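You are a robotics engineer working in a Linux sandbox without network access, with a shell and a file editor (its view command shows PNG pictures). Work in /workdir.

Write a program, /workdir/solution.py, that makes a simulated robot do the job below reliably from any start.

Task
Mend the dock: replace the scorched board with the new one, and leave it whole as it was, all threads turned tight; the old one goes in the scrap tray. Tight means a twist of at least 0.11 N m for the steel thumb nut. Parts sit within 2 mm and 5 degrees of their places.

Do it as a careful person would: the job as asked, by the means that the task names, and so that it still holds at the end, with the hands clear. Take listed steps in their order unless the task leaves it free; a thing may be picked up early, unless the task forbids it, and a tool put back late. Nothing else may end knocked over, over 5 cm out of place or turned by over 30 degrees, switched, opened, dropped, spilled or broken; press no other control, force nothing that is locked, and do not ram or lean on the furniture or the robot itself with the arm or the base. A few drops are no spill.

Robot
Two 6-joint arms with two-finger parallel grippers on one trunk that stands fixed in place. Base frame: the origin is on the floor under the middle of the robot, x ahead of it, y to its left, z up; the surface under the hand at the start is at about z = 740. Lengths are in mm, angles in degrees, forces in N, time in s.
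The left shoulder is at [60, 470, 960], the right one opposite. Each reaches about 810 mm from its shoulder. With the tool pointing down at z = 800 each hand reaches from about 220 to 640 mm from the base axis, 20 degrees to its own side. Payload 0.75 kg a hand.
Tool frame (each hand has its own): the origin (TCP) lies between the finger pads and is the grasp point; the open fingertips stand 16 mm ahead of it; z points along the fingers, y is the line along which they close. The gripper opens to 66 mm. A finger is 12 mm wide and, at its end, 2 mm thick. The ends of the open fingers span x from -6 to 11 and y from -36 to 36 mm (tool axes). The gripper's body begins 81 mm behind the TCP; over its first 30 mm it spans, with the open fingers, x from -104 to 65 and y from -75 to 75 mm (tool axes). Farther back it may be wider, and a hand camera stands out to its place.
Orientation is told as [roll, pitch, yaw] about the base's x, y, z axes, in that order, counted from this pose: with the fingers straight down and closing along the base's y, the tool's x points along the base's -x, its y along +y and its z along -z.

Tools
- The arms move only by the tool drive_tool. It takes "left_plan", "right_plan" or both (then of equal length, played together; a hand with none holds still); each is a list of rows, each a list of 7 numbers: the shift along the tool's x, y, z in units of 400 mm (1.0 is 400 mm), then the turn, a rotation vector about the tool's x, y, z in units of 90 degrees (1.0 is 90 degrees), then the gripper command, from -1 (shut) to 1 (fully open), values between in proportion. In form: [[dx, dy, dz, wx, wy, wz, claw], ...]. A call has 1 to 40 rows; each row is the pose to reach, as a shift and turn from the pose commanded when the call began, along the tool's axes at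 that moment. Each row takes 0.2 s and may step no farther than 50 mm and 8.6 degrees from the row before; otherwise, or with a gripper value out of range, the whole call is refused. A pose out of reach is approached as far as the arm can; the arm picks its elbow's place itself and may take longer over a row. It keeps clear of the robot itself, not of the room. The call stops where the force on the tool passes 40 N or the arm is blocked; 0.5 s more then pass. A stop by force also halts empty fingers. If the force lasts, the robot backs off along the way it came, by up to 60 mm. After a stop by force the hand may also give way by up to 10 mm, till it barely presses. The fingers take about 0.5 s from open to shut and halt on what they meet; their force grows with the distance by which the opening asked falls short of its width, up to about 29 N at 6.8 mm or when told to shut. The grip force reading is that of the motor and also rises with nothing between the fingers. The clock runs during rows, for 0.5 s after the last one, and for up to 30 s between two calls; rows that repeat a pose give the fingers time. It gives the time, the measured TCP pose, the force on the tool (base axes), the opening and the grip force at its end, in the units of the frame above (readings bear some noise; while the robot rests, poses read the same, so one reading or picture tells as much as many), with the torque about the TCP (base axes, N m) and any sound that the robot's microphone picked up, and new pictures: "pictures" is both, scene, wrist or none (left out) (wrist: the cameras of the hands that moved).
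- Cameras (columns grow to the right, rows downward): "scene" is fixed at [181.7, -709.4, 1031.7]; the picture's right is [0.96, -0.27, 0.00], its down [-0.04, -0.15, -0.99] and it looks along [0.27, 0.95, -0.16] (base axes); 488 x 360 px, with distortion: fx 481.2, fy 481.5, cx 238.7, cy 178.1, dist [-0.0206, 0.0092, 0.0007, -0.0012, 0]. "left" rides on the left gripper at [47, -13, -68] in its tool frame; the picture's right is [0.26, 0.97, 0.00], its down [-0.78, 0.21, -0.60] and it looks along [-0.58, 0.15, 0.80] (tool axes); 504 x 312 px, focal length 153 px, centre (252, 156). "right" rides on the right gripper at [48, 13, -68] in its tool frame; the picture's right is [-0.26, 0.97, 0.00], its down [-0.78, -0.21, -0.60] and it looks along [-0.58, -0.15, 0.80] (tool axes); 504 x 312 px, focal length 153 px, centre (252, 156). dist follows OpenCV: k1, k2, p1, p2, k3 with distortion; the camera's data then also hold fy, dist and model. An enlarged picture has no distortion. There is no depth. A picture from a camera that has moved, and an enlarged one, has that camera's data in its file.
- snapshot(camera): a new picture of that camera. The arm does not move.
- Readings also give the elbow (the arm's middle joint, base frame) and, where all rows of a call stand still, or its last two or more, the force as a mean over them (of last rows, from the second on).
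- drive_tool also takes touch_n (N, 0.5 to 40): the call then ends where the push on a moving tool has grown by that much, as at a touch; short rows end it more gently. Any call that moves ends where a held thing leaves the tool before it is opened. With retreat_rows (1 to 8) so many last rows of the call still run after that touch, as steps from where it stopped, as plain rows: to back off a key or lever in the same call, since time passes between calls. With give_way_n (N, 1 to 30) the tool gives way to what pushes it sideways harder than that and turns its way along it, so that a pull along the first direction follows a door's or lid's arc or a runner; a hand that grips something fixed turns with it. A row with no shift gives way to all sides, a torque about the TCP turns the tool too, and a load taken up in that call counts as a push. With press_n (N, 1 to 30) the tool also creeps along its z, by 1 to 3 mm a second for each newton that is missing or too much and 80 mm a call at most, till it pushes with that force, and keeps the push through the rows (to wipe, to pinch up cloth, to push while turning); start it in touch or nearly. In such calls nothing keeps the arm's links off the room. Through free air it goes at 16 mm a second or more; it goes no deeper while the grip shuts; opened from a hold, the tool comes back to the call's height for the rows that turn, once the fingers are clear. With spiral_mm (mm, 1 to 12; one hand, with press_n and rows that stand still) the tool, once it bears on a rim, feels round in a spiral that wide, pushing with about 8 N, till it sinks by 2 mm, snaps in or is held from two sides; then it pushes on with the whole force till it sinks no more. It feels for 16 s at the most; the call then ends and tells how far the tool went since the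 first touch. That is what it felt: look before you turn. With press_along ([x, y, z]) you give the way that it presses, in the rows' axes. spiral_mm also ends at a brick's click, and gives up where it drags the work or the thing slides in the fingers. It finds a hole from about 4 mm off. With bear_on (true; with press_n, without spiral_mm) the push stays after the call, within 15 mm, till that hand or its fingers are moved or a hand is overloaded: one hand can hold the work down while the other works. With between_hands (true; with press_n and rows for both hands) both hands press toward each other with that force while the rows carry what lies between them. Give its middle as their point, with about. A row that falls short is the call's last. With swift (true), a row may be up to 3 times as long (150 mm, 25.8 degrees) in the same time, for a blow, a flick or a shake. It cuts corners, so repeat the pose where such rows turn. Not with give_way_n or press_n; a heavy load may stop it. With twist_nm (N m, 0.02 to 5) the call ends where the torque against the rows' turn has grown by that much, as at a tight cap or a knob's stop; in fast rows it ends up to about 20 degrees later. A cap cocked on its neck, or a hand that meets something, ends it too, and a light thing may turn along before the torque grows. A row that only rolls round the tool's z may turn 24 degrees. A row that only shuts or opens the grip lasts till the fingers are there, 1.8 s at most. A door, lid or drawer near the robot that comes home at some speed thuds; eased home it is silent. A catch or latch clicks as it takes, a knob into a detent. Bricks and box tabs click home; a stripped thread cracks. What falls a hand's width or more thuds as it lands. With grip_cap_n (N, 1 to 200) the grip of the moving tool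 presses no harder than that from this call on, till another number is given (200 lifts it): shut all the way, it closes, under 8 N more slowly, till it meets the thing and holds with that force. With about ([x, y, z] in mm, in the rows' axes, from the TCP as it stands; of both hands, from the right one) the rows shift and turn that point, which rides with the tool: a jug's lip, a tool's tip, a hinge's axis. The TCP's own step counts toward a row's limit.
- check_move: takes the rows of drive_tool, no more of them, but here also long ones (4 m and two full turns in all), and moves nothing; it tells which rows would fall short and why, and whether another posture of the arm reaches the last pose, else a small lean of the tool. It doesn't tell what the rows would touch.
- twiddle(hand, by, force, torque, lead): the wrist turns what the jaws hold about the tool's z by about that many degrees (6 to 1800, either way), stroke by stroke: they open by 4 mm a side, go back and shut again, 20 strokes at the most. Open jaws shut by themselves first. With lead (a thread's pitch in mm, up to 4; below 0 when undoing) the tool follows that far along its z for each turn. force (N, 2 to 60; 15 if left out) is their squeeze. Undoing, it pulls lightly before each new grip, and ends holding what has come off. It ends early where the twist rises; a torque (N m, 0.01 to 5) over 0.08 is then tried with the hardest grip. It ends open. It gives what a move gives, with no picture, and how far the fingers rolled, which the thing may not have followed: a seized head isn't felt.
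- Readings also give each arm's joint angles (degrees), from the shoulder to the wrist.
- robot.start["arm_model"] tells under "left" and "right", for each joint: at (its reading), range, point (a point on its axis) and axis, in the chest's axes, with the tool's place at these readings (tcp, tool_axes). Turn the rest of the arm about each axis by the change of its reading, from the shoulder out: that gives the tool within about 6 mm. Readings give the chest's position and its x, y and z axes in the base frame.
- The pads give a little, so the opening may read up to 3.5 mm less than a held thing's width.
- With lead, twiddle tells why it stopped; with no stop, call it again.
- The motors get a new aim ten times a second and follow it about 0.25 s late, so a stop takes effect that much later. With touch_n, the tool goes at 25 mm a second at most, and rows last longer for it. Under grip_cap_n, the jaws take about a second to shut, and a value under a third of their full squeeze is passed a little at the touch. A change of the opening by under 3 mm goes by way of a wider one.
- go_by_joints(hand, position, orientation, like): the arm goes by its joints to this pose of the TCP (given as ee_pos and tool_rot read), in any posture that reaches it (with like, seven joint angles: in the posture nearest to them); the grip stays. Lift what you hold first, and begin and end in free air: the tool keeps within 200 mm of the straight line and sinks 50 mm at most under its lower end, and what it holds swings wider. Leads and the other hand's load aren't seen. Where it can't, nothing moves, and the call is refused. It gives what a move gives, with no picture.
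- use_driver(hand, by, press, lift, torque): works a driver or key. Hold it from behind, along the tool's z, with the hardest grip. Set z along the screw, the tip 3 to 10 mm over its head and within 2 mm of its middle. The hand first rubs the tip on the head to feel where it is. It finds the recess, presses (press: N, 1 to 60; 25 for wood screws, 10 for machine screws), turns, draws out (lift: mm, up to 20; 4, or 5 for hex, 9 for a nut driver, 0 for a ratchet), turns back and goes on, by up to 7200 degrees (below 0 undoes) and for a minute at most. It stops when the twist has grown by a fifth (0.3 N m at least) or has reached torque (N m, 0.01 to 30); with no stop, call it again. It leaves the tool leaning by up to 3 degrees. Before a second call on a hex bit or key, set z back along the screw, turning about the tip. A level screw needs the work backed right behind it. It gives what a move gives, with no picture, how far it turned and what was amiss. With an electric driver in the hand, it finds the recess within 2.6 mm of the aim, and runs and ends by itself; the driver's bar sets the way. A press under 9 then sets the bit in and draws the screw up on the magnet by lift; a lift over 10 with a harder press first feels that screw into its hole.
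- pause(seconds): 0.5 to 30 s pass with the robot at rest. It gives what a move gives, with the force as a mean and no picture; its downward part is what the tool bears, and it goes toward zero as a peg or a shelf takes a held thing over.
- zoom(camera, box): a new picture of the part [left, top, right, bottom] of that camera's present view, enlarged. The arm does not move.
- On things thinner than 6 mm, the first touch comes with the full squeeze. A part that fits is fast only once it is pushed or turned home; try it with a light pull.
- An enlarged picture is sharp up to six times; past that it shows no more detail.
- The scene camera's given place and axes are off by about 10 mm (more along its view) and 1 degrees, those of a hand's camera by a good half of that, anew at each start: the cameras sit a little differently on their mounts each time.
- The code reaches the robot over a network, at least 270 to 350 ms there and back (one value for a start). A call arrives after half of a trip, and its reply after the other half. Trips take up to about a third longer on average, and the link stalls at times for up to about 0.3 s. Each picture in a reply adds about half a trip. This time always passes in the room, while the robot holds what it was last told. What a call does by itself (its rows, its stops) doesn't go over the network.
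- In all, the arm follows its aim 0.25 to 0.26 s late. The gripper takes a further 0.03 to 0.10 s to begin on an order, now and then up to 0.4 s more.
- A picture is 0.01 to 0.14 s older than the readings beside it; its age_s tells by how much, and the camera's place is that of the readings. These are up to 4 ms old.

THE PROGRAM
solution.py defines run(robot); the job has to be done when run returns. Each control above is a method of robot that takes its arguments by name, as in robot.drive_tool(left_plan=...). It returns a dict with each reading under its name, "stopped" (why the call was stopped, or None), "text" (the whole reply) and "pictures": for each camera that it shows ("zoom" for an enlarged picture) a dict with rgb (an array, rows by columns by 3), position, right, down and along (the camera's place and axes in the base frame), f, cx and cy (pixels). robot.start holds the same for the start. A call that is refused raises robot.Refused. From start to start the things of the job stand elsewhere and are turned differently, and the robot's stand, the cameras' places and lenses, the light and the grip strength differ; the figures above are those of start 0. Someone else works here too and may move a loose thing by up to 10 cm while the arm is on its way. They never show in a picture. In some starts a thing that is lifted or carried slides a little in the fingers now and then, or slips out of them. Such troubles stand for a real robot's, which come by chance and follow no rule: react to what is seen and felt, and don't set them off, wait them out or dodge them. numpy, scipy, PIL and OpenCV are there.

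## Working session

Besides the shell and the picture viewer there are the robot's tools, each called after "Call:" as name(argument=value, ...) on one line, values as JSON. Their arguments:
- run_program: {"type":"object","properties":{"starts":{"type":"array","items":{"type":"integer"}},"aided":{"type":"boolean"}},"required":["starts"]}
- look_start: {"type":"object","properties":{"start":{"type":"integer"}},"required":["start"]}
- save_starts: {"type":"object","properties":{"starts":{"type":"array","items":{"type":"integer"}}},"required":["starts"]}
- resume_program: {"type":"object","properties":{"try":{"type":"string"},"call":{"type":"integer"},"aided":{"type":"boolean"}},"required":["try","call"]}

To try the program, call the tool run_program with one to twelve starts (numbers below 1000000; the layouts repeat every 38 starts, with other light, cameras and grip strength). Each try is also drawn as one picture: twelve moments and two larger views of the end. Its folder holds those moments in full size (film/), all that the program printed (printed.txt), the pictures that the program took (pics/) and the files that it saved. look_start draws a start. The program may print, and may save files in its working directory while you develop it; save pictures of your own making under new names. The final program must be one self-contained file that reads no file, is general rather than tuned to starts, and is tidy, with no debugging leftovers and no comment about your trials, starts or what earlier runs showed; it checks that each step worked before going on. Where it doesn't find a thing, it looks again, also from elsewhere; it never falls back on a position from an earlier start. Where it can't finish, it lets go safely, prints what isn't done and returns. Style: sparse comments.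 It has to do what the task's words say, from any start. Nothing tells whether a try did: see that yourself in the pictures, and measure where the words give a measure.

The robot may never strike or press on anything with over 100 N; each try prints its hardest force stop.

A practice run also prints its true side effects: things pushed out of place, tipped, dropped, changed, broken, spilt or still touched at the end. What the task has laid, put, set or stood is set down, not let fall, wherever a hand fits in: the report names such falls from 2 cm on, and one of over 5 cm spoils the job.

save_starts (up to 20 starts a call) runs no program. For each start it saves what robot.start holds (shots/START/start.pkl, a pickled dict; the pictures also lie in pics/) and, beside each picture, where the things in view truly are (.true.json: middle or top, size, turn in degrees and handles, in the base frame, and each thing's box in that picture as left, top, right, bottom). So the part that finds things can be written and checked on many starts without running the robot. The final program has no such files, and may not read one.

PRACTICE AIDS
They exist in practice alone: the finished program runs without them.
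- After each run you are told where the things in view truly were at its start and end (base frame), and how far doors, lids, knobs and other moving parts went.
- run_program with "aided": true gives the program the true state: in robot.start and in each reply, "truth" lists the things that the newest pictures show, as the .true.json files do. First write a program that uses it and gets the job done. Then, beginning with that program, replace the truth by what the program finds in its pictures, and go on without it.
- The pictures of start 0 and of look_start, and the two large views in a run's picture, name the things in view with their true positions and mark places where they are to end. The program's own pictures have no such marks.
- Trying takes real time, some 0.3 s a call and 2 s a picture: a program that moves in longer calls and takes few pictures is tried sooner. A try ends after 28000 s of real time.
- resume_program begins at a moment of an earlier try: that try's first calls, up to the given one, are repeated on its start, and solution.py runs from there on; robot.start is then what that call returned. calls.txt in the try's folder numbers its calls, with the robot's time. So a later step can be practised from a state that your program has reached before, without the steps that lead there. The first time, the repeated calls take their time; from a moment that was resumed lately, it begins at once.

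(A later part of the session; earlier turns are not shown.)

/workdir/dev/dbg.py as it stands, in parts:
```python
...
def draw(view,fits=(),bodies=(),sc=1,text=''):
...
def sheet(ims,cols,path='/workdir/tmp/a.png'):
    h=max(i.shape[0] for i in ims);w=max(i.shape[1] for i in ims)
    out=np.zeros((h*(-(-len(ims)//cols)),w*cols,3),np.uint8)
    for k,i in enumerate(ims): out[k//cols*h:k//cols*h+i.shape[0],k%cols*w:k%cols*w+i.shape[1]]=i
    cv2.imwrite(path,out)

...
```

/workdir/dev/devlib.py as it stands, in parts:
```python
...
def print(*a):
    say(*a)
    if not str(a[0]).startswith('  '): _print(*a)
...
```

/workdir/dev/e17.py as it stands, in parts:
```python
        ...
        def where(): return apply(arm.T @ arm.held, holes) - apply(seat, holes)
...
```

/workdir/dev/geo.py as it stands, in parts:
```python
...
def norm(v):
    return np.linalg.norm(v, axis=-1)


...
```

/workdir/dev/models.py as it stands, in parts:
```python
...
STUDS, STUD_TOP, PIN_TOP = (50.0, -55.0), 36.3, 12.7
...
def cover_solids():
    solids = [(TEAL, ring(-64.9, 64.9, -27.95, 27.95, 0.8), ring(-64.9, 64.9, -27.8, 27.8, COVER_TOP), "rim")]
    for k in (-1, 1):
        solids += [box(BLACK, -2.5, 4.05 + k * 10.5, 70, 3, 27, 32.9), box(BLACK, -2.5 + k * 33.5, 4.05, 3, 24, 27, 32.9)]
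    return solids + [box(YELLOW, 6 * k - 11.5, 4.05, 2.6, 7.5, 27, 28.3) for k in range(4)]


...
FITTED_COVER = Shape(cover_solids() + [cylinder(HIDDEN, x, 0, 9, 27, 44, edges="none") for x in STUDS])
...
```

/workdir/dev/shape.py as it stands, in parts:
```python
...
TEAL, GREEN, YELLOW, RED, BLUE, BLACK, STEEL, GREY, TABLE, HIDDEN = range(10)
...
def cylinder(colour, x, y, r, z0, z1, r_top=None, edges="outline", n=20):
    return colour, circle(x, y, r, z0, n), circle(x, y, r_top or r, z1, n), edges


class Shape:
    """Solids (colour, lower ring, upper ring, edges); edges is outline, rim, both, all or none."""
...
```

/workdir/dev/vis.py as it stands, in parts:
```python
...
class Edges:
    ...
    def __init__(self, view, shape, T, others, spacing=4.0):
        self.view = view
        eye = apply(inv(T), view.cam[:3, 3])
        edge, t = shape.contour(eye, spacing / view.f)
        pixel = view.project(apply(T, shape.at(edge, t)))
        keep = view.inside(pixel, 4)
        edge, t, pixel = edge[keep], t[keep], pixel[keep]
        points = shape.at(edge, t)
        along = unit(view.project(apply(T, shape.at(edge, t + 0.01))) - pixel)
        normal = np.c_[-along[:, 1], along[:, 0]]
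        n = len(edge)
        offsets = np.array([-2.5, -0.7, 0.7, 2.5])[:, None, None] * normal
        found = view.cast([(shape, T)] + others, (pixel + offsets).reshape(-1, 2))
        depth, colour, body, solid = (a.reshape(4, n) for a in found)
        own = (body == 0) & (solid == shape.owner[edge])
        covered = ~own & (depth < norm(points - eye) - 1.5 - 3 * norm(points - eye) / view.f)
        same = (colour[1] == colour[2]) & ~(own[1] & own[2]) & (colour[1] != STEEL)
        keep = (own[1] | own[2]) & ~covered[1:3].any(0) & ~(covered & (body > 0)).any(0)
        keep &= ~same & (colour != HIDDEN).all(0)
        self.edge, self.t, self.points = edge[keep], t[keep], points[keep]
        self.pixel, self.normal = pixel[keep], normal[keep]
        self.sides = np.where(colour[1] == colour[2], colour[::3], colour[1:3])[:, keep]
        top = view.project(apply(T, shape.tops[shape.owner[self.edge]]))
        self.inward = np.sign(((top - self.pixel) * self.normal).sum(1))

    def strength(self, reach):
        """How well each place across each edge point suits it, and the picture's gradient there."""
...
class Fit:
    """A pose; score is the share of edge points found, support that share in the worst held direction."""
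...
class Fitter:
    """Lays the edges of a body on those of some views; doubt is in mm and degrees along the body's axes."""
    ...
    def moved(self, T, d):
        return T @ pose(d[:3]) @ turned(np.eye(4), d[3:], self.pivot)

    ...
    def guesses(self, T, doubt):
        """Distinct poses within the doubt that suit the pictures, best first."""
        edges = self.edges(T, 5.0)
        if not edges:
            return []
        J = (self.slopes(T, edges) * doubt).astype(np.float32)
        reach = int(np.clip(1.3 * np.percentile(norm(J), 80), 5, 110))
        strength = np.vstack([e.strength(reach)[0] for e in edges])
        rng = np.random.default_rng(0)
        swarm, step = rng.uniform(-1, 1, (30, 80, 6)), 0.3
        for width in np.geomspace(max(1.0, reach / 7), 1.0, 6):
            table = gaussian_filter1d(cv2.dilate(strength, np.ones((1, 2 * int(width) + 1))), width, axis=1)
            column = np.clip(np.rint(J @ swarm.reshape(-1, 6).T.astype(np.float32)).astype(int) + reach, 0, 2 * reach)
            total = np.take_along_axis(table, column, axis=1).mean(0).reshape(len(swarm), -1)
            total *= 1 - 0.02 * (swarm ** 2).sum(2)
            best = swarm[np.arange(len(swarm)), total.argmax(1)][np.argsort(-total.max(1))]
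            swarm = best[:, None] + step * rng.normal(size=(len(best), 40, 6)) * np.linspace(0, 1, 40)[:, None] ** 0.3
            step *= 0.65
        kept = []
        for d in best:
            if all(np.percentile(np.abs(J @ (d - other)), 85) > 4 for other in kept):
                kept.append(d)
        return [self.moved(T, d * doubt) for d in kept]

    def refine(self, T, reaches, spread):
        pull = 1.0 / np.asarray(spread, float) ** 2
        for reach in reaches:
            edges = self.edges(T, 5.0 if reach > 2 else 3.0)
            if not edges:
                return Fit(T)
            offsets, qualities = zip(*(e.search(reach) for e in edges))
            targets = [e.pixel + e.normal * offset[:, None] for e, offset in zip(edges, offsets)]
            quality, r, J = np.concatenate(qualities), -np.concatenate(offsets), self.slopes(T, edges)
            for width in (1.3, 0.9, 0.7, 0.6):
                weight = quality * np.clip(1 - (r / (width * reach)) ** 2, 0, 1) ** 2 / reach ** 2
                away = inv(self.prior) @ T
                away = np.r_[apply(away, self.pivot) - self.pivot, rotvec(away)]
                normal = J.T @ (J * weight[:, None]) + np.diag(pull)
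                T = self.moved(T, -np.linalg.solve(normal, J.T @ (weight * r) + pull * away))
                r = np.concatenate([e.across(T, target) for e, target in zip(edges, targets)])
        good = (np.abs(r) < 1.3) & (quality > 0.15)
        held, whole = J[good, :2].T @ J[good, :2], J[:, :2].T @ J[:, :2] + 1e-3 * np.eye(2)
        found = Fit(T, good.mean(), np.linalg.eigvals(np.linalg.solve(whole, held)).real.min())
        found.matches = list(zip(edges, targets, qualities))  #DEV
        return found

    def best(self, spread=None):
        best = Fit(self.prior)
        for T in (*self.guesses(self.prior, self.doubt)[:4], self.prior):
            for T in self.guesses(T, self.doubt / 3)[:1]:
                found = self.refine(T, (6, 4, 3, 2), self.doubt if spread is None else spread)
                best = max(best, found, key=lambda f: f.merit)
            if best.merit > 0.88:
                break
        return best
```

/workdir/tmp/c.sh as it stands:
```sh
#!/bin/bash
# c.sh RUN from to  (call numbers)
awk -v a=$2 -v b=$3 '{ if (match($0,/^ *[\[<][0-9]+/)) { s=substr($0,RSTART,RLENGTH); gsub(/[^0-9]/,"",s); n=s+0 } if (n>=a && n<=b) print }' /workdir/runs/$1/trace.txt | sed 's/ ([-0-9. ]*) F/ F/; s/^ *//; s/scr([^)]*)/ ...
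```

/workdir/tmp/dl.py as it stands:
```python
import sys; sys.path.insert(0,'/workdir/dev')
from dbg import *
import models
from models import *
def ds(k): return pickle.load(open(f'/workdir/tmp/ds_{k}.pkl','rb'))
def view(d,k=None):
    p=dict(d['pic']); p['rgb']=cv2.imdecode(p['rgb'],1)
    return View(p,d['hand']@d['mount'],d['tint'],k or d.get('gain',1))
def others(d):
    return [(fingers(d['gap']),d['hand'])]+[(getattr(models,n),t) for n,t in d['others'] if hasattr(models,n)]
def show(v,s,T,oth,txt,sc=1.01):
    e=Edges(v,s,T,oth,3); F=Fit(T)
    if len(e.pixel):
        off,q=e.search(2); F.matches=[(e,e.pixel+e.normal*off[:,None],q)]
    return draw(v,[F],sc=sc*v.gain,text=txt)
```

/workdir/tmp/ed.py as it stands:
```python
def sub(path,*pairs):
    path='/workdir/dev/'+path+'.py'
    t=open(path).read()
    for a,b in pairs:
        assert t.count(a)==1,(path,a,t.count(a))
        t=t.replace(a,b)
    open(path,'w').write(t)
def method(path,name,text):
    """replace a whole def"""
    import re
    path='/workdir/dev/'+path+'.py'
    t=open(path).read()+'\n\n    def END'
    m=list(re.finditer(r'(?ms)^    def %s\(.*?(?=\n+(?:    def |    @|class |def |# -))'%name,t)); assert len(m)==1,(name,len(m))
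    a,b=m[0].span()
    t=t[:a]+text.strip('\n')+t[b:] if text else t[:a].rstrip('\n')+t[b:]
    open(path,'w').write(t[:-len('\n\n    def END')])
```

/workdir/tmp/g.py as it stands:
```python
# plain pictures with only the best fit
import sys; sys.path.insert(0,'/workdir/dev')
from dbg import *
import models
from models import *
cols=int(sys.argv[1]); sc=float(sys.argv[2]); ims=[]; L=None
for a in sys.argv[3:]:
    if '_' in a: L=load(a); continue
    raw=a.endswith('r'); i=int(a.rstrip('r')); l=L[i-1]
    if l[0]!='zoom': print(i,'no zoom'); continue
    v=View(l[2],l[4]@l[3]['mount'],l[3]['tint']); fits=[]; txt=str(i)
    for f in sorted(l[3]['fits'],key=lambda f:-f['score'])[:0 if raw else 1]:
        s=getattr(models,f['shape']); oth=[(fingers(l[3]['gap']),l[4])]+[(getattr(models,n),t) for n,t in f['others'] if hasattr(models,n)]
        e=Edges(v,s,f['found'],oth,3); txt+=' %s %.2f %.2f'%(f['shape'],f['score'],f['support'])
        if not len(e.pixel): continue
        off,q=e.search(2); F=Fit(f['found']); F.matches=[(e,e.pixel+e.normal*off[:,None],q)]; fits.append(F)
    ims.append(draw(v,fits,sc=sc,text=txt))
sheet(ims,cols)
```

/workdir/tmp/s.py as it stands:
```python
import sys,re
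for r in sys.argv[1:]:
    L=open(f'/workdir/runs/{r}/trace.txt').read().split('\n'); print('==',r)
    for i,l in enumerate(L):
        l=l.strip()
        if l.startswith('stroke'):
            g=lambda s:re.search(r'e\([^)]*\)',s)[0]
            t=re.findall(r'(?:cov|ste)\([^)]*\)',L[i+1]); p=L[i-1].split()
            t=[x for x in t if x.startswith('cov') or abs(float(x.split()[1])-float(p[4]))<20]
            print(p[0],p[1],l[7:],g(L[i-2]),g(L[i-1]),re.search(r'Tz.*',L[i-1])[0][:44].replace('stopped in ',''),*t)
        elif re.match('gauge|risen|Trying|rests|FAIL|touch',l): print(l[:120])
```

```bash
cd /workdir/tmp; python3 - <<'E'
from ed import *
method('vis','best','''
    def best(self, spread=None):
        best = Fit(self.prior)
        for start in (*self.guesses(self.prior, self.doubt)[:4], self.prior, None):
            for T in self.guesses(best.T, self.doubt / 2)[:4] if start is None else self.guesses(start, self.doubt / 3)[:1]:
                found = self.refine(T, (8, 6, 4, 3, 2), self.doubt if spread is None else spread)
                best = max(best, found, key=lambda f: f.merit)
                if best.merit > 0.95:
                    return best
        return best
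''')
E
cat > v6.py <<'E'
from dl import *
import multiprocessing as mp,time
cv2.setNumThreads(1)
name=sys.argv[1]
D=ds(name); S=getattr(models,name)
def one(k):
    d=D[k]; v=view(d); t=time.process_time(); oth=[o for o in others(d) if not(o[0] is S and norm((o[1]-d['T'])[:3,3])<8)]
    F=Fitter([v],[S],d['T'],oth,d['doubt']).best()
    return k,F.T,F.merit,time.process_time()-t
if __name__=='__main__':
    ks=[k for k in D if name!='FITTED_COVER' or D[k]['doubt'][0]>=12 or D[k]['gap']>40]
    R=mp.Pool(2).map(one,ks); ims=[]
    for k,T,m2,t in R:
        d=D[k]; m=(2*d['score']+d['support'])/3; mv=(d['found']-d['T'])[:3,3]; mv2=(T-d['T'])[:3,3]
        if m2<float(sys.argv[2]) or norm(mv-mv2)>0.6:
            print(k,'%.2f>%.2f'%(m,m2),mv,mv2,d['doubt'][0]); ims.append(show(view(d),S,T,others(d),'%s %d %.2f dz %.1f'%(*k,m2,mv2[2])))
    print(name,'mean',np.mean([r[2] for r in R]),'was',np.mean([(2*D[r[0]]['score']+D[r[0]]['support'])/3 for r in R]),'time',np.mean([r[3] for r in R]))
    if ims: sheet(ims[::max(1,len(ims)//9)][:9],3)
E
export OMP_NUM_THREADS=1; for s in "FITTED_COVER .85" "COVER .8" "NEW_BOARD .75" "OLD_BOARD .75" "BASE .72"; do python3 v6.py $s; done
```

```text
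('040_start19', 18) 0.77>0.77 [-1.9   0.55  0.25] [-2.03  0.44  0.36] 12.0
('040_start35', 313) 0.82>0.82 [-0.28 -0.41  0.18] [-0.28 -0.41  0.18] 6.0
('040_start35', 316) 0.81>0.80 [ 0.04  0.23 -0.1 ] [ 0.04  0.23 -0.1 ] 4.0
('040_start9', 310) 0.83>0.83 [-0.19  0.04  0.12] [-0.19  0.03  0.12] 4.0
('043_start119', 20) 1.00>0.81 [-0.92  0.68  0.02] [-2.08 -0.37  1.22] 12.0
('043_start119', 184) 0.89>0.94 [-2.68  1.56 -0.72] [-2.33  1.1  -1.36] 12.0
('043_start133', 18) 0.80>0.80 [-1.49  1.46 -0.16] [-1.5   1.45 -0.15] 12.0
('024_start22', 20) 0.90>0.97 [-2.21  0.03  0.1 ] [-0.91  0.17  0.37] 12
FITTED_COVER mean 0.9647085791799692 was 0.9630702310970872 time 0.20902360437037026
('040_start35', 323) 0.77>0.77 [ 0.26 -1.7   1.14] [ 0.26 -1.7   1.14] 2
('040_start35', 328) 0.77>0.77 [ 0.01  1.63 -0.04] [ 0.01  1.63 -0.04] 2
('040_start35', 426) 0.13>0.12 [ 10.82 -11.51   1.48] [  5.38 -10.61   2.29] 12.0
('040_start35', 427) 0.49>0.50 [ 37.24 -56.2    4.45] [ 37.6  -56.95   4.03] 24.0
('040_start35', 477) 0.80>0.80 [ 0.07  0.02 -0.01] [ 0.07  0.02 -0.01] 4.0
('040_start35', 489) 0.75>0.75 [ 0.05 -1.67  0.52] [ 0.05 -1.67  0.52] 2
('040_start35', 492) 0.73>0.73 [-0.06  0.01  0.  ] [-0.06  0.01  0.  ] 2
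('040_start35', 496) 0.71>0.71 [ 0.03 -0.02 -0.01] [ 0.03 -0.02 -0.  ] 2
('040_start35', 509) 0.70>0.70 [-0.    0.32  0.01] [-0.    0.32  0.01] 2
('040_start35', 518) 0.71>0.71 [0.   0.19 0.03] [0.   0.19 0.03] 2
('040_start35', 522) 0.74>0.74 [0.01 0.13 0.03] [0.   0.13 0.03] 2
('040_start35', 528) 0.69>0.69 [ 0.    0.19 -0.  ] [ 0.    0.19 -0.  ] 2
('040_start35', 544) 0.77>0.78 [0.01 0.14 0.05] [0.01 0.15 0.05] 2
('040_start9', 317) 0.71>0.71 [-0.08  0.53  0.2 ] [-0.08  0.53  0.2 ] 2
('040_start9', 322) 0.74>0.73 [ 0.01 -0.09 -0.05] [ 0.02 -0.07 -0.06] 2
('040_start9', 473) 0.72>0.72 [-0.02 -0.17  0.17] [-0.02 -0.17  0.17] 2
('040_start9', 476) 0.71>0.71 [-0.05  0.    0.  ] [-0.05 -0.01  0.  ] 2
('043_start129', 505) 0.76>0.76 [ 3.2  -2.63 -0.12] [ 3.2  -2.62 -0.12] 12.0
('043_start150', 439) 0.78>0.78 [0.51 0.36 1.75] [0.51 0.36 1.75] 12.0
COVER mean 0.9086731126612061 was 0.9075298738889761 time 0.20418968726666667
('027_start0', 280) 0.00>0.00 [0. 0. 0.] [0. 0. 0.] 6.0
('027_start0', 281) 0.00>0.00 [0. 0. 0.] [ 0.67 -0.01  0.2 ] 12.0
('043_start129', 48) 0.30>0.31 [-3.26  7.35  1.23] [-3.27  7.38  1.21] 12.0
NEW_BOARD mean 0.9213577245592702 was 0.921141647026752 time 0.24475345386764702
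('040_start15', 390) 0.68>0.68 [-1.52 -0.24  0.28] [-1.52 -0.24  0.28] 4.0
('040_start35', 378) 0.60>0.60 [ 0.26  0.66 -0.12] [ 0.26  0.66 -0.12] 4.0
('040_start35', 379) 0.66>0.66 [ 0.37  0.65 -0.25] [ 0.39  0.64 -0.24] 12.0
('040_start9', 406) 0.64>0.63 [1.43 0.19 0.35] [1.42 0.19 0.35] 4.0
('043_start119', 391) 0.74>0.74 [-0.13 -0.95 -0.15] [-0.13 -0.95 -0.15] 4.0
('043_start148', 391) 0.50>0.49 [-4.62 -2.59  0.12] [-4.62 -2.59  0.12] 4.0
('043_start148', 392) 0.41>0.41 [-4.59 -2.56  0.23] [-4.59 -2.56  0.22] 12.0
('043_start148', 397) 0.00>0.00 [0. 0. 0.] [0. 0. 0.] 12.0
('043_start148', 398) 0.00>0.00 [0. 0. 0.] [0. 0. 0.] 24.0
('043_start150', 384) 0.65>0.66 [-0.99 -1.76  0.08] [-0.99 -1.77  0.07] 4.0
OLD_BOARD mean 0.8153432610113391 was 0.8144483713024376 time 0.19800309074999994
('030_start0', 482) 0.65>0.65 [-1.12 -2.87  0.3 ] [-1.1  -2.89  0.48] 4
('030_start0', 583) 0.72>0.72 [ 0.1  -0.06  0.33] [ 0.1  -0.06  0.33] 4
('040_start19', 366) 0.46>0.47 [-0.02  0.29  4.2 ] [-0.02  0.29  4.17] 4
('040_start9', 362) 0.42>0.42 [-0.15 -0.16  0.33] [-0.15 -0.16  0.34] 4
('040_start9', 382) 0.72>0.72 [ 0.17  0.98 -0.29] [ 0.17  0.91 -0.27] 4
('043_start133', 452) 0.77>0.72 [1.1  3.33 0.53] [1.1  3.34 0.54] 6.0
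BASE mean 0.8170726332163089 was 0.8146808800462214 time 0.2546839175346534
```

```bash
cd /workdir/dev; python3 ../tmp/g.py 3 1.01 040_start35 528 040_start9 476 043_start129 505 51r 48 49 043_start150 439 043_start119 20 043_start133 452; ../tmp/c.sh 043_start129 14 52 150 | grep "<"
```

```text
<15> COVER 0.54 0.48 at (440.9 13.5 757.6) 86.0 tilt 2.4 moved (8.0 1.6 5.6) (1.8 -1.6 0.9)
<15> COVER 0.94 0.89 at (432.0 8.9 757.6) -94.0 tilt 2.2 moved (-0.8 -3.0 5.6) (1.9 -1.2 0.9)
<16> FITTED_COVER 1.00 0.99 at (432.2 9.2 757.4) -94.0 tilt 2.4 moved (0.2 0.3 5.4) (1.9 -1.3 0.0)
<18> FITTED_COVER 0.99 0.98 at (426.2 2.8 751.9) -93.8 tilt 0.6 moved (-1.4 0.3 -0.1) (-0.1 0.5 0.2)
<21> TRAY 0.91 0.75 at (549.0 125.8 752.0) 92.2 tilt 2.0 moved (-7.2 -9.7 12.0) (-0.2 -2.0 0.1)
<22> NEW_BOARD 0.95 0.94 at (554.8 -0.3 742.8) 134.9 tilt 1.5 moved (-1.3 -0.7 2.8) (0.0 -1.5 -0.9)
<22> NEW_BOARD 0.76 0.75 at (554.9 -0.3 742.8) -45.1 tilt 1.4 moved (-1.3 -0.7 2.8) (0.1 -1.4 -0.9)
<25> NEW_BOARD 0.95 0.94 at (554.3 -13.4 742.5) 134.4 tilt 1.5 moved (-1.1 -0.3 2.5) (-0.5 -1.4 -0.9)
<25> NEW_BOARD 0.70 0.68 at (554.4 -13.4 742.4) -45.5 tilt 1.4 moved (-0.9 -0.2 2.4) (-0.5 -1.3 -0.9)
<34> COVER 0.52 0.51 at (434.4 -11.6 758.2) 89.3 tilt 1.6 moved (6.4 3.0 6.2) (1.4 0.8 0.4)
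<34> COVER 0.95 0.93 at (427.7 -12.8 754.8) -91.4 tilt 0.9 moved (-0.3 1.8 2.8) (-0.8 0.2 -0.3)
<35> FITTED_COVER 1.00 1.00 at (427.9 -12.8 754.6) -91.5 tilt 0.9 moved (0.1 -0.1 2.6) (-0.9 0.2 -0.0)
<37> FITTED_COVER 1.00 1.00 at (429.3 -8.7 751.0) -91.2 tilt 0.3 moved (0.8 1.0 -1.0) (-0.1 -0.3 0.2)
<40> TRAY 0.88 0.73 at (526.2 129.9 742.1) 91.2 tilt 5.8 moved (-1.4 -0.8 2.1) (-1.4 -5.6 -0.9)
<43> TRAY 0.91 0.88 at (524.7 117.9 739.7) 92.1 tilt 3.0 moved (1.5 0.2 -0.3) (-0.5 -3.0 -0.5)
<45> TRAY 0.80 0.54 at (531.0 138.9 740.7) 92.4 tilt 0.0 moved (6.3 21.0 0.7) (0.0 -0.0 0.3)
<48> NEW_BOARD 0.36 0.19 at (551.0 -6.1 741.2) 135.2 tilt 0.2 moved (-3.3 7.3 1.2) (0.2 0.1 0.7)
<49> NEW_BOARD 0.96 0.95 at (539.0 6.2 740.9) 135.0 tilt 0.4 moved (-15.3 19.6 0.9) (0.2 -0.3 0.6)
<51> FITTED_COVER 0.91 0.85 at (426.7 0.8 749.7) -94.3 tilt 1.2 moved (-0.5 -2.2 -2.3) (-0.5 -1.1 -0.5)
```

View /workdir/tmp/a.png

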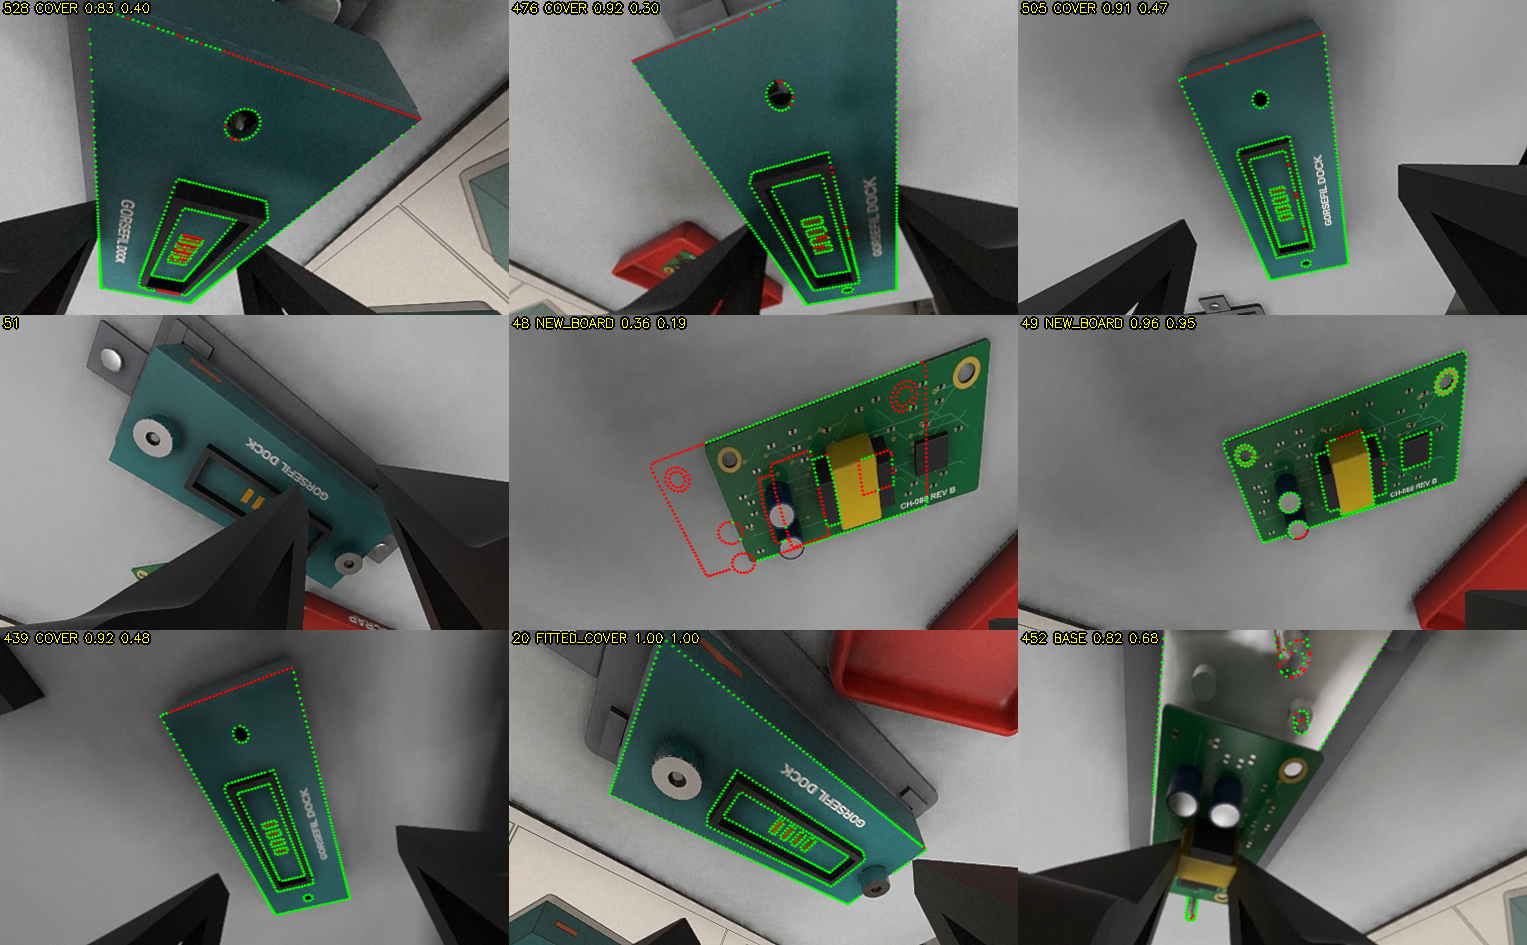

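```bash
cd /workdir/tmp; python3 - <<'E'
from ed import *
sub('vis',
("""        self.inward = np.sign(((top - self.pixel) * self.normal).sum(1))
""","""        self.inward = np.sign(((top - self.pixel) * self.normal).sum(1))
        self.weight = np.where((self.sides == TEAL).all(0), 0.25, 1.0)
"""),
("strength = np.vstack([e.strength(reach)[0] for e in edges])","strength = np.vstack([e.strength(reach)[0] * e.weight[:, None] for e in edges], dtype=np.float32)"),
("""            for width in (1.3, 0.9, 0.7, 0.6):
                weight = quality * np.clip(""","""            trust = np.concatenate([e.weight for e in edges])
            for width in (1.3, 0.9, 0.7, 0.6):
                weight = trust * quality * np.clip("""),
("""        held, whole = J[good, :2].T @ J[good, :2], J[:, :2].T @ J[:, :2] + 1e-3 * np.eye(2)
        found = Fit(T, good.mean(), np.linalg""","""        J = J[:, :2] * np.sqrt(trust)[:, None]
        held, whole = J[good].T @ J[good], J.T @ J + 1e-3 * np.eye(2)
        found = Fit(T, np.average(good, weights=trust), np.linalg"""),
("(8, 6, 4, 3, 2)","(6, 4, 3, 2)"))
E
export OMP_NUM_THREADS=1; for s in "COVER .8" "FITTED_COVER .93" ; do python3 v6.py $s; done
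```

```text
('040_start35', 323) 0.77>0.70 [ 0.26 -1.7   1.14] [ 0.26 -1.89  1.12] 2
('040_start35', 328) 0.77>0.67 [ 0.01  1.63 -0.04] [ 0.01 -0.2  -0.09] 2
('040_start35', 426) 0.13>0.17 [ 10.82 -11.51   1.48] [ 10.89 -11.6    1.37] 12.0
('040_start35', 427) 0.49>0.90 [ 37.24 -56.2    4.45] [ 41.52 -78.39   0.19] 24.0
('040_start35', 496) 0.71>0.79 [ 0.03 -0.02 -0.01] [ 0.03 -0.08 -0.03] 2
('040_start35', 509) 0.70>0.79 [-0.    0.32  0.01] [0.   0.28 0.  ] 2
('040_start35', 518) 0.71>0.78 [0.   0.19 0.03] [-0.    0.12  0.01] 2
('040_start35', 522) 0.74>0.80 [0.01 0.13 0.03] [0.01 0.08 0.  ] 2
('040_start35', 528) 0.69>0.76 [ 0.    0.19 -0.  ] [ 0.01  0.12 -0.02] 2
('040_start35', 544) 0.77>0.72 [0.01 0.14 0.05] [0.02 0.04 0.01] 2
COVER mean 0.9229906942623878 was 0.9075298738889761 time 0.17282713405555555
('039_start19', 18) 0.87>0.88 [-2.89  0.1   0.37] [-2.06  0.85 -0.43] 12.0
('040_start19', 18) 0.77>0.90 [-1.9   0.55  0.25] [-1.65  0.81 -0.01] 12.0
('040_start19', 182) 0.93>0.92 [-3.36  0.23  0.33] [-3.36  0.24  0.35] 12.0
('040_start35', 179) 0.90>0.98 [-1.56  2.56 -3.93] [-1.39  1.96 -4.57] 12.0
('040_start35', 313) 0.82>0.85 [-0.28 -0.41  0.18] [-0.29 -0.4   0.18] 6.0
('040_start35', 316) 0.81>0.80 [ 0.04  0.23 -0.1 ] [ 0.04  0.21 -0.1 ] 4.0
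('040_start9', 304) 0.93>0.93 [ 2.15 -1.13 -0.16] [ 2.19 -1.06 -0.23] 12.0
('040_start9', 310) 0.83>0.90 [-0.19  0.04  0.12] [-0.19  0.01  0.13] 4.0
('043_start119', 184) 0.89>0.88 [-2.68  1.56 -0.72] [-2.65  1.51 -0.78] 12.0
('043_start129', 51) 0.89>0.91 [-0.48 -2.23 -2.26] [-0.44 -2.22 -2.33] 12.0
('043_start133', 18) 0.80>0.91 [-1.49  1.46 -0.16] [-1.25  1.71 -0.41] 12.0
('043_start150', 317) 0.87>0.91 [-0.14  0.11  0.03] [-0.14  0.11  0.04] 4.0
('024_start22', 20) 0.90>0.97 [-2.21  0.03  0.1 ] [-0.19  0.14  0.61] 12
('024_start22', 45) 0.91>0.91 [ 5.13 -1.54 -0.48] [ 4.82 -1.04  0.09] 12.0
FITTED_COVER mean 0.9721733717917693 was 0.9630702310970872 time 0.17098147949999995
```

View /workdir/tmp/a.png

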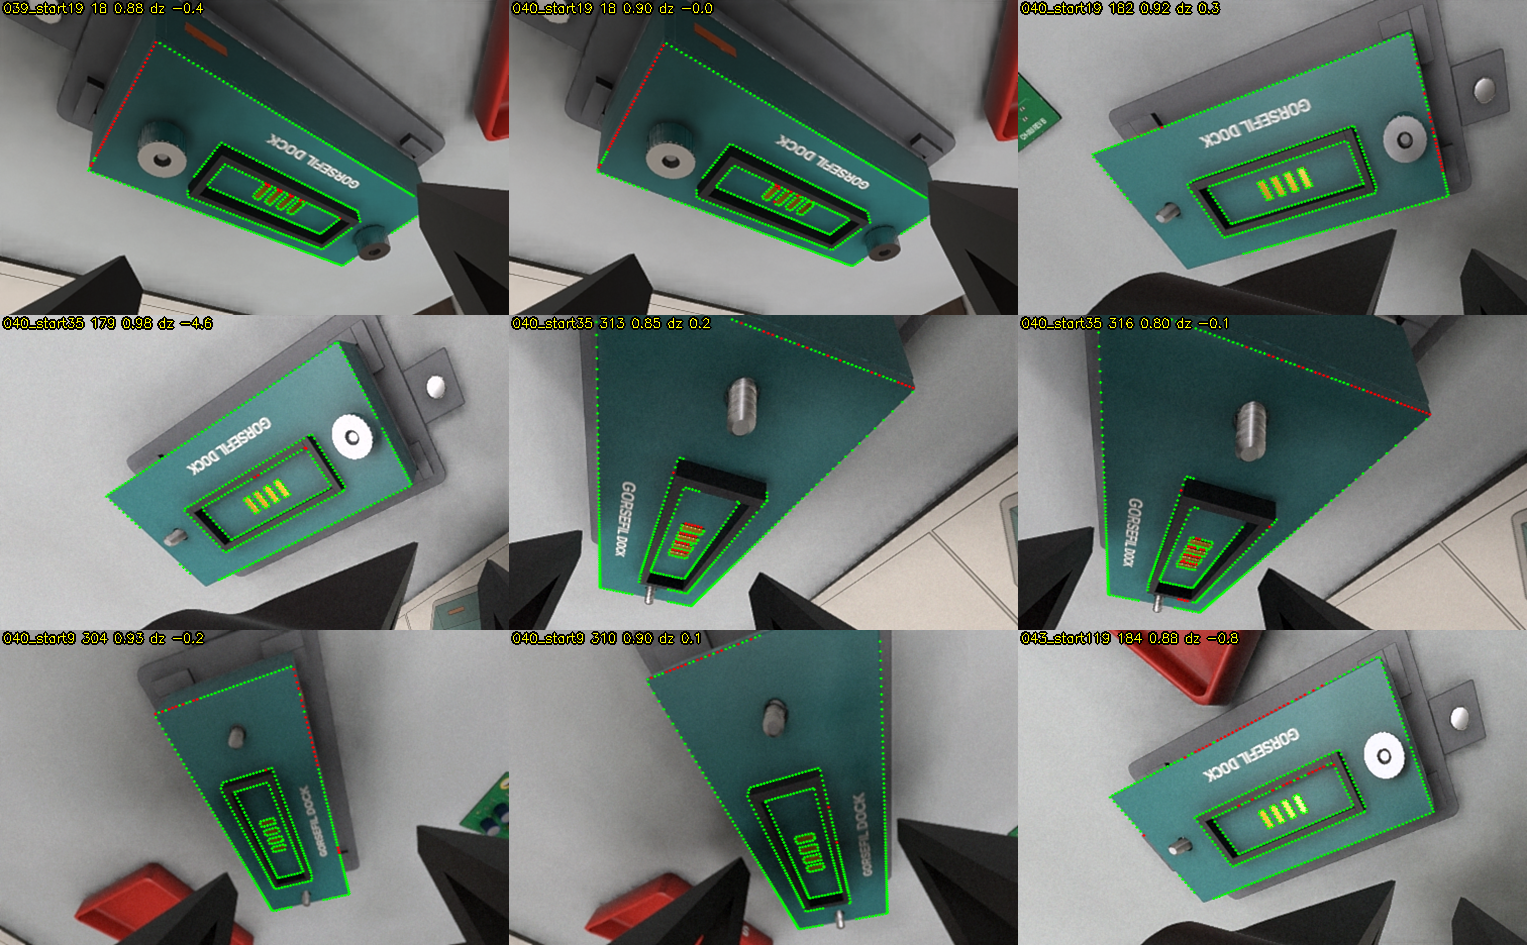

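```bash
cd /workdir/tmp; cat > v7.py <<'E'
from dl import *
D=ds('FITTED_COVER'); rng=np.random.default_rng(0); ims=[]
def mk(edges):
    s=cover_solids(); s[0]=(*s[0][:3],edges)
    return Shape(s+[cylinder(HIDDEN, x, 0, 9, 27, 44, edges="none") for x in STUDS])
for k in [('043_start129',51),('043_start119',184),('040_start15',46)]:
    d=D[k]; v=view(d); ims.append(draw(v,sc=1.01))
    for S in (FITTED_COVER,mk('both')):
        F=Fitter([v],[S],d['T'],others(d),d['doubt']); R=[]
        b=F.best()
        for i in range(40):
            f=F.refine(F.moved(d['found'],rng.normal(size=6)*(1,1,1.5,.7,.7,.4)),(6,4,3,2),d['doubt']); R.append(f)
        R.sort(key=lambda f:-f.merit)
        print(k,'best %.2f'%b.merit,(b.T-d['T'])[:3,3],'|',*['%.2f %s'%(f.merit,(f.T-d['T'])[:3,3]) for f in R[:20:5]])
        ims.append(show(v,S,R[0].T,others(d),'%.2f'%R[0].merit))
sheet(ims,3)
E
python3 v7.py
```

```text
('043_start129', 51) best 0.91 [-0.44 -2.22 -2.33] | 0.91 [-0.45 -2.22 -2.32] 0.91 [-0.45 -2.22 -2.33] 0.91 [-0.45 -2.22 -2.33] 0.91 [-0.45 -2.22 -2.33]
('043_start129', 51) best 0.93 [-0.31 -2.2  -2.43] | 0.93 [-0.31 -2.2  -2.43] 0.93 [-0.31 -2.2  -2.43] 0.93 [-0.31 -2.2  -2.43] 0.92 [-0.31 -2.2  -2.43]
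('043_start119', 184) best 0.88 [-2.65  1.51 -0.78] | 0.97 [-2.33  0.84 -1.72] 0.96 [-2.32  0.86 -1.69] 0.95 [-2.32  0.87 -1.67] 0.95 [-2.33  0.89 -1.65]
('043_start119', 184) best 0.87 [-2.33  0.91 -1.61] | 0.88 [-2.71  1.61 -0.66] 0.87 [-2.32  0.9  -1.63] 0.87 [-2.33  0.91 -1.6 ] 0.86 [-2.33  0.92 -1.62]
('040_start15', 46) best 0.99 [ 0.19 -0.89 -2.02] | 0.99 [ 0.19 -0.89 -2.02] 0.99 [ 0.19 -0.89 -2.02] 0.99 [ 0.19 -0.89 -2.02] 0.99 [ 0.19 -0.89 -2.02]
('040_start15', 46) best 0.93 [ 0.39 -0.93 -2.16] | 0.95 [ 0.41 -0.93 -2.17] 0.94 [ 0.42 -0.93 -2.18] 0.93 [ 0.4  -0.93 -2.16] 0.91 [ 0.26 -0.91 -2.07]
```

View /workdir/tmp/a.png

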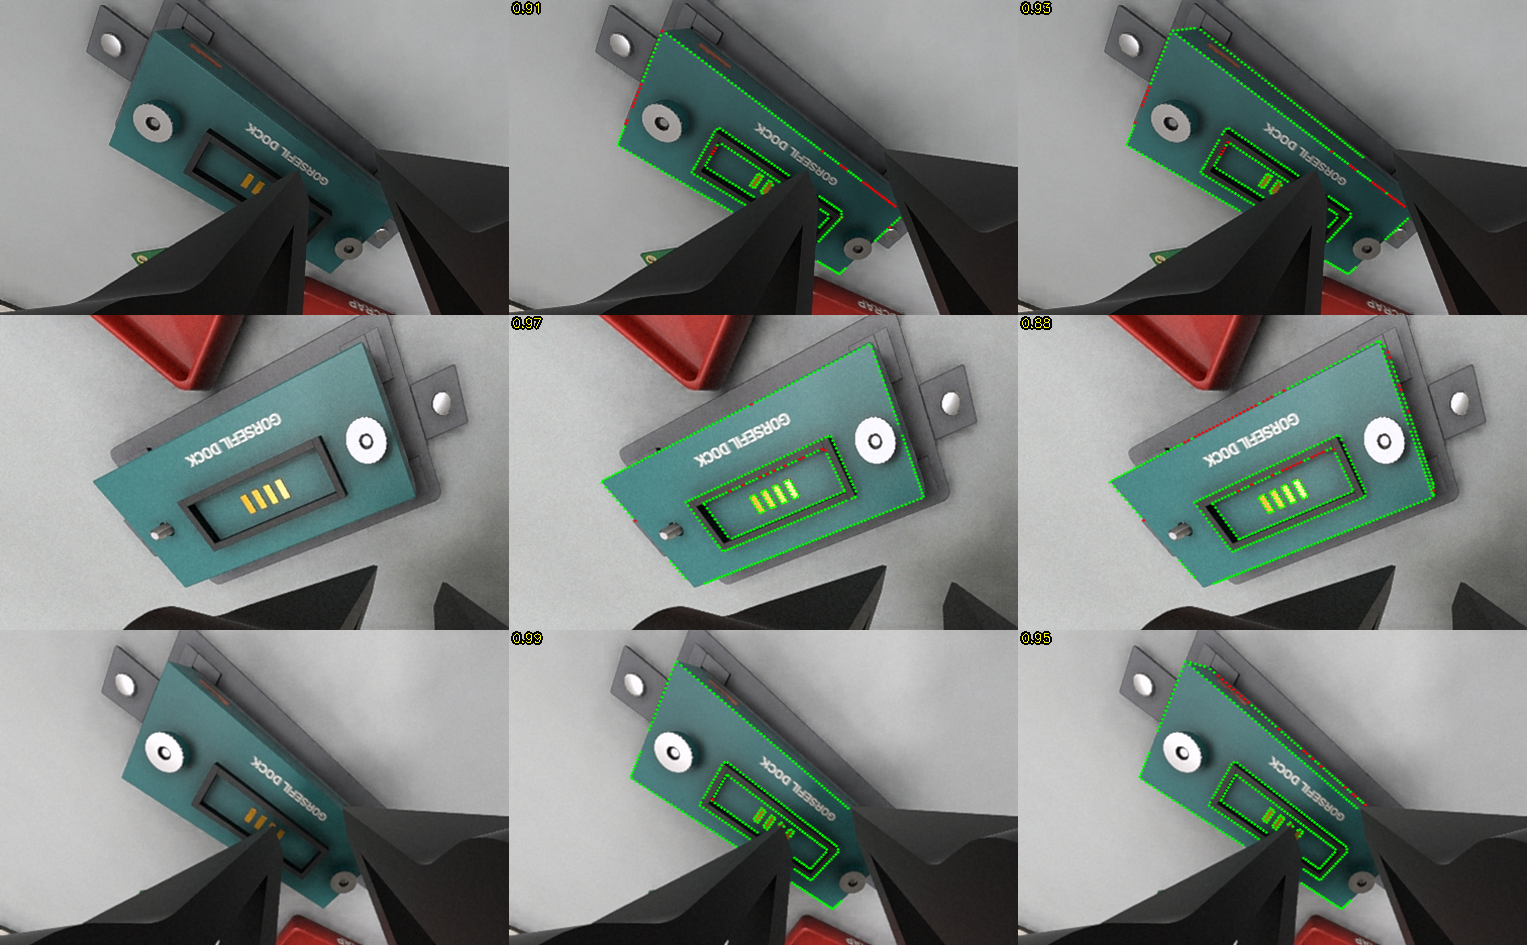

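```bash
cd /workdir; tmp/c.sh 043_start129 50 160 150 | grep -B1 "<" | grep -v "^--"; tmp/c.sh 040_start15 45 135 150 | grep "<"; python3 tmp/s.py 043_start129 | head -14
```

```text
[50] 75.9 r (383.6 15.9 833.8) e(-1.5 1.2 -2.2) F(-5.7 -8.3 -0.5) Tz 0.0 q7 6.7 gap 21.9
<51> FITTED_COVER 0.91 0.85 at (426.7 0.8 749.7) -94.3 tilt 1.2 moved (-0.5 -2.2 -2.3) (-0.5 -1.1 -0.5)
[53] 79.7 r (423.5 -47.8 811.8) e(1.2 -1.2 -0.7) F(1.4 1.5 2.4) Tz -0.02 q7 0.2 gap 21.9
<54> FITTED_COVER 0.92 0.79 at (429.3 3.2 754.0) -94.5 tilt 0.2 moved (4.6 1.4 2.0) (-0.2 0.0 -0.2)
[56] 82.9 r (426.3 -45.1 803.8) e(-0.5 -0.2 -0.7) F(-6.2 -5.1 0.5) Tz 0.01 q7 0.2 gap 21.9
<57> NUT 0.81 0.73 at (425.7 -46.4 778.8) -94.5 tilt 0.0 moved (0.2 -0.0 -0.2) (-0.0 0.0 0.0)
[137] 222.3 r (427.6 -44.4 798.4) e(0.6 0.5 4.0) F(-0.4 0.1 -0.7) Tz 0.0 q7 0.6 gap 21.4
<138> FITTED_COVER 0.94 0.87 at (429.5 3.7 750.9) -94.2 tilt 0.0 moved (0.1 0.3 -1.1) (0.0 -0.0 0.3)
<139> NUT 1.00 1.00 at (426.3 -45.9 782.9) -94.2 tilt 0.0 moved (0.5 0.2 -0.8) (-0.0 0.0 0.0)
[156] 251.9 r (429.2 -44.3 795.8) e(1.5 0.1 1.5) F(5.2 6.5 -0.3) Tz 0.0 q7 0.5 gap 21.4
<157> FITTED_COVER 0.96 0.89 at (430.0 3.8 751.5) -94.1 tilt 0.0 moved (0.6 0.1 -0.5) (0.0 -0.0 0.1)
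<158> NUT 0.98 0.97 at (427.0 -45.9 783.6) -94.1 tilt 0.0 moved (0.6 0.2 -0.1) (-0.0 -0.0 0.0)
<46> FITTED_COVER 1.00 0.99 at (427.1 1.8 750.0) -94.3 tilt 1.1 moved (0.2 -0.9 -2.0) (-0.5 -0.9 -0.4)
<49> FITTED_COVER 0.99 0.97 at (430.1 3.2 753.5) -94.3 tilt 0.2 moved (4.6 0.5 1.5) (-0.2 0.0 -0.0)
<52> NUT 0.99 0.98 at (426.5 -46.1 778.8) -94.3 tilt 0.0 moved (0.3 0.4 -0.2) (-0.0 0.0 -0.0)
<133> FITTED_COVER 0.99 0.98 at (430.6 3.9 751.0) -94.0 tilt 0.0 moved (0.5 0.6 -1.0) (0.0 0.0 0.3)
<134> NUT 0.97 0.93 at (427.2 -45.9 783.5) -94.0 tilt 0.0 moved (0.1 0.1 -0.2) (-0.0 -0.0 0.0)
== 043_start129
[65] 96.1 45 lean 0 e(0.1 0.0 0.8) e(0.9 -0.2 0.5) Tz 0.0 q7 -21.8 gap 13.0 cov(430 -5 768;-90,0) ste(430 -55 785;-40,0)
[73] 108.7 45 lean 0 e(0.3 0.4 0.8) e(0.6 -0.1 0.7) Tz 0.0 q7 -21.9 gap 13.0 cov(430 -6 768;-90,0) ste(429 -56 785;6,0)
[81] 122.6 315 lean 1 e(1.1 -1.1 0.6) e(-0.5 -0.4 0.8) Tz -0.06 q7 -156.7 gap 13.4 cov(430 -5 769;-90,0) ste(430 -55 786;-38,0)
[93] 142.4 315 lean 1 e(0.8 0.3 0.6) e(1.5 0.5 0.9) Tz -0.01 q7 -157.0 gap 13.4 cov(430 -5 768;-90,0) ste(430 -55 786;-83,0)
[101] 157.9 315 lean 1 e(1.0 0.3 0.3) e(0.2 0.1 -0.3) Tz 0.01 q7 -156.9 gap 13.6 cov(429 -5 769;-90,0) ste(429 -55 787;-128,0)
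[109] 172.7 315 lean 1 e(0.6 -0.2 -1.8) e(0.2 -0.2 -1.4) Tz -0.01 q7 -156.8 gap 13.4 cov(429 -5 768;-90,0) ste(429 -55 787;-172,0)
[117] 187.5 315 lean 1 e(0.8 -0.2 -0.9) e(0.2 -0.4 -1.3) Tz -0.05 q7 -156.8 gap 13.6 cov(429 -6 769;-90,0) ste(429 -56 788;142,0)
[125] 202.9 315 lean 1 e(0.1 -2.0 -2.0) e(0.5 0.1 -1.4) Tz -0.02 q7 -156.9 gap 13.6 cov(430 -6 768;-90,0) ste(429 -56 789;98,0)
[133] 217.2 135 lean 0 e(0.3 0.3 -1.5) e(1.2 -0.6 -1.9) Tz -0.01 q7 -66.8 gap 13.4 cov(430 -5 768;-90,0) ste(430 -55 789;-128,0)
gauge 3.9 of 4.7
[144] 233.8 315 lean 1 e(0.7 0.3 -0.9) e(1.0 -0.4 -0.9) Tz 0.01 q7 -156.5 gap 13.4 cov(430 -6 768;-90,0) ste(430 -56 790;-172,2)
[152] 247.4 45 lean 0 e(-0.4 -0.5 -1.4) e(0.5 -0.9 -0.9) Tz 0.01 q7 -22.0 gap 13.4 cov(430 -6 768;-90,0) ste(430 -56 790;-127,1)
gauge 4.6 of 4.7
```

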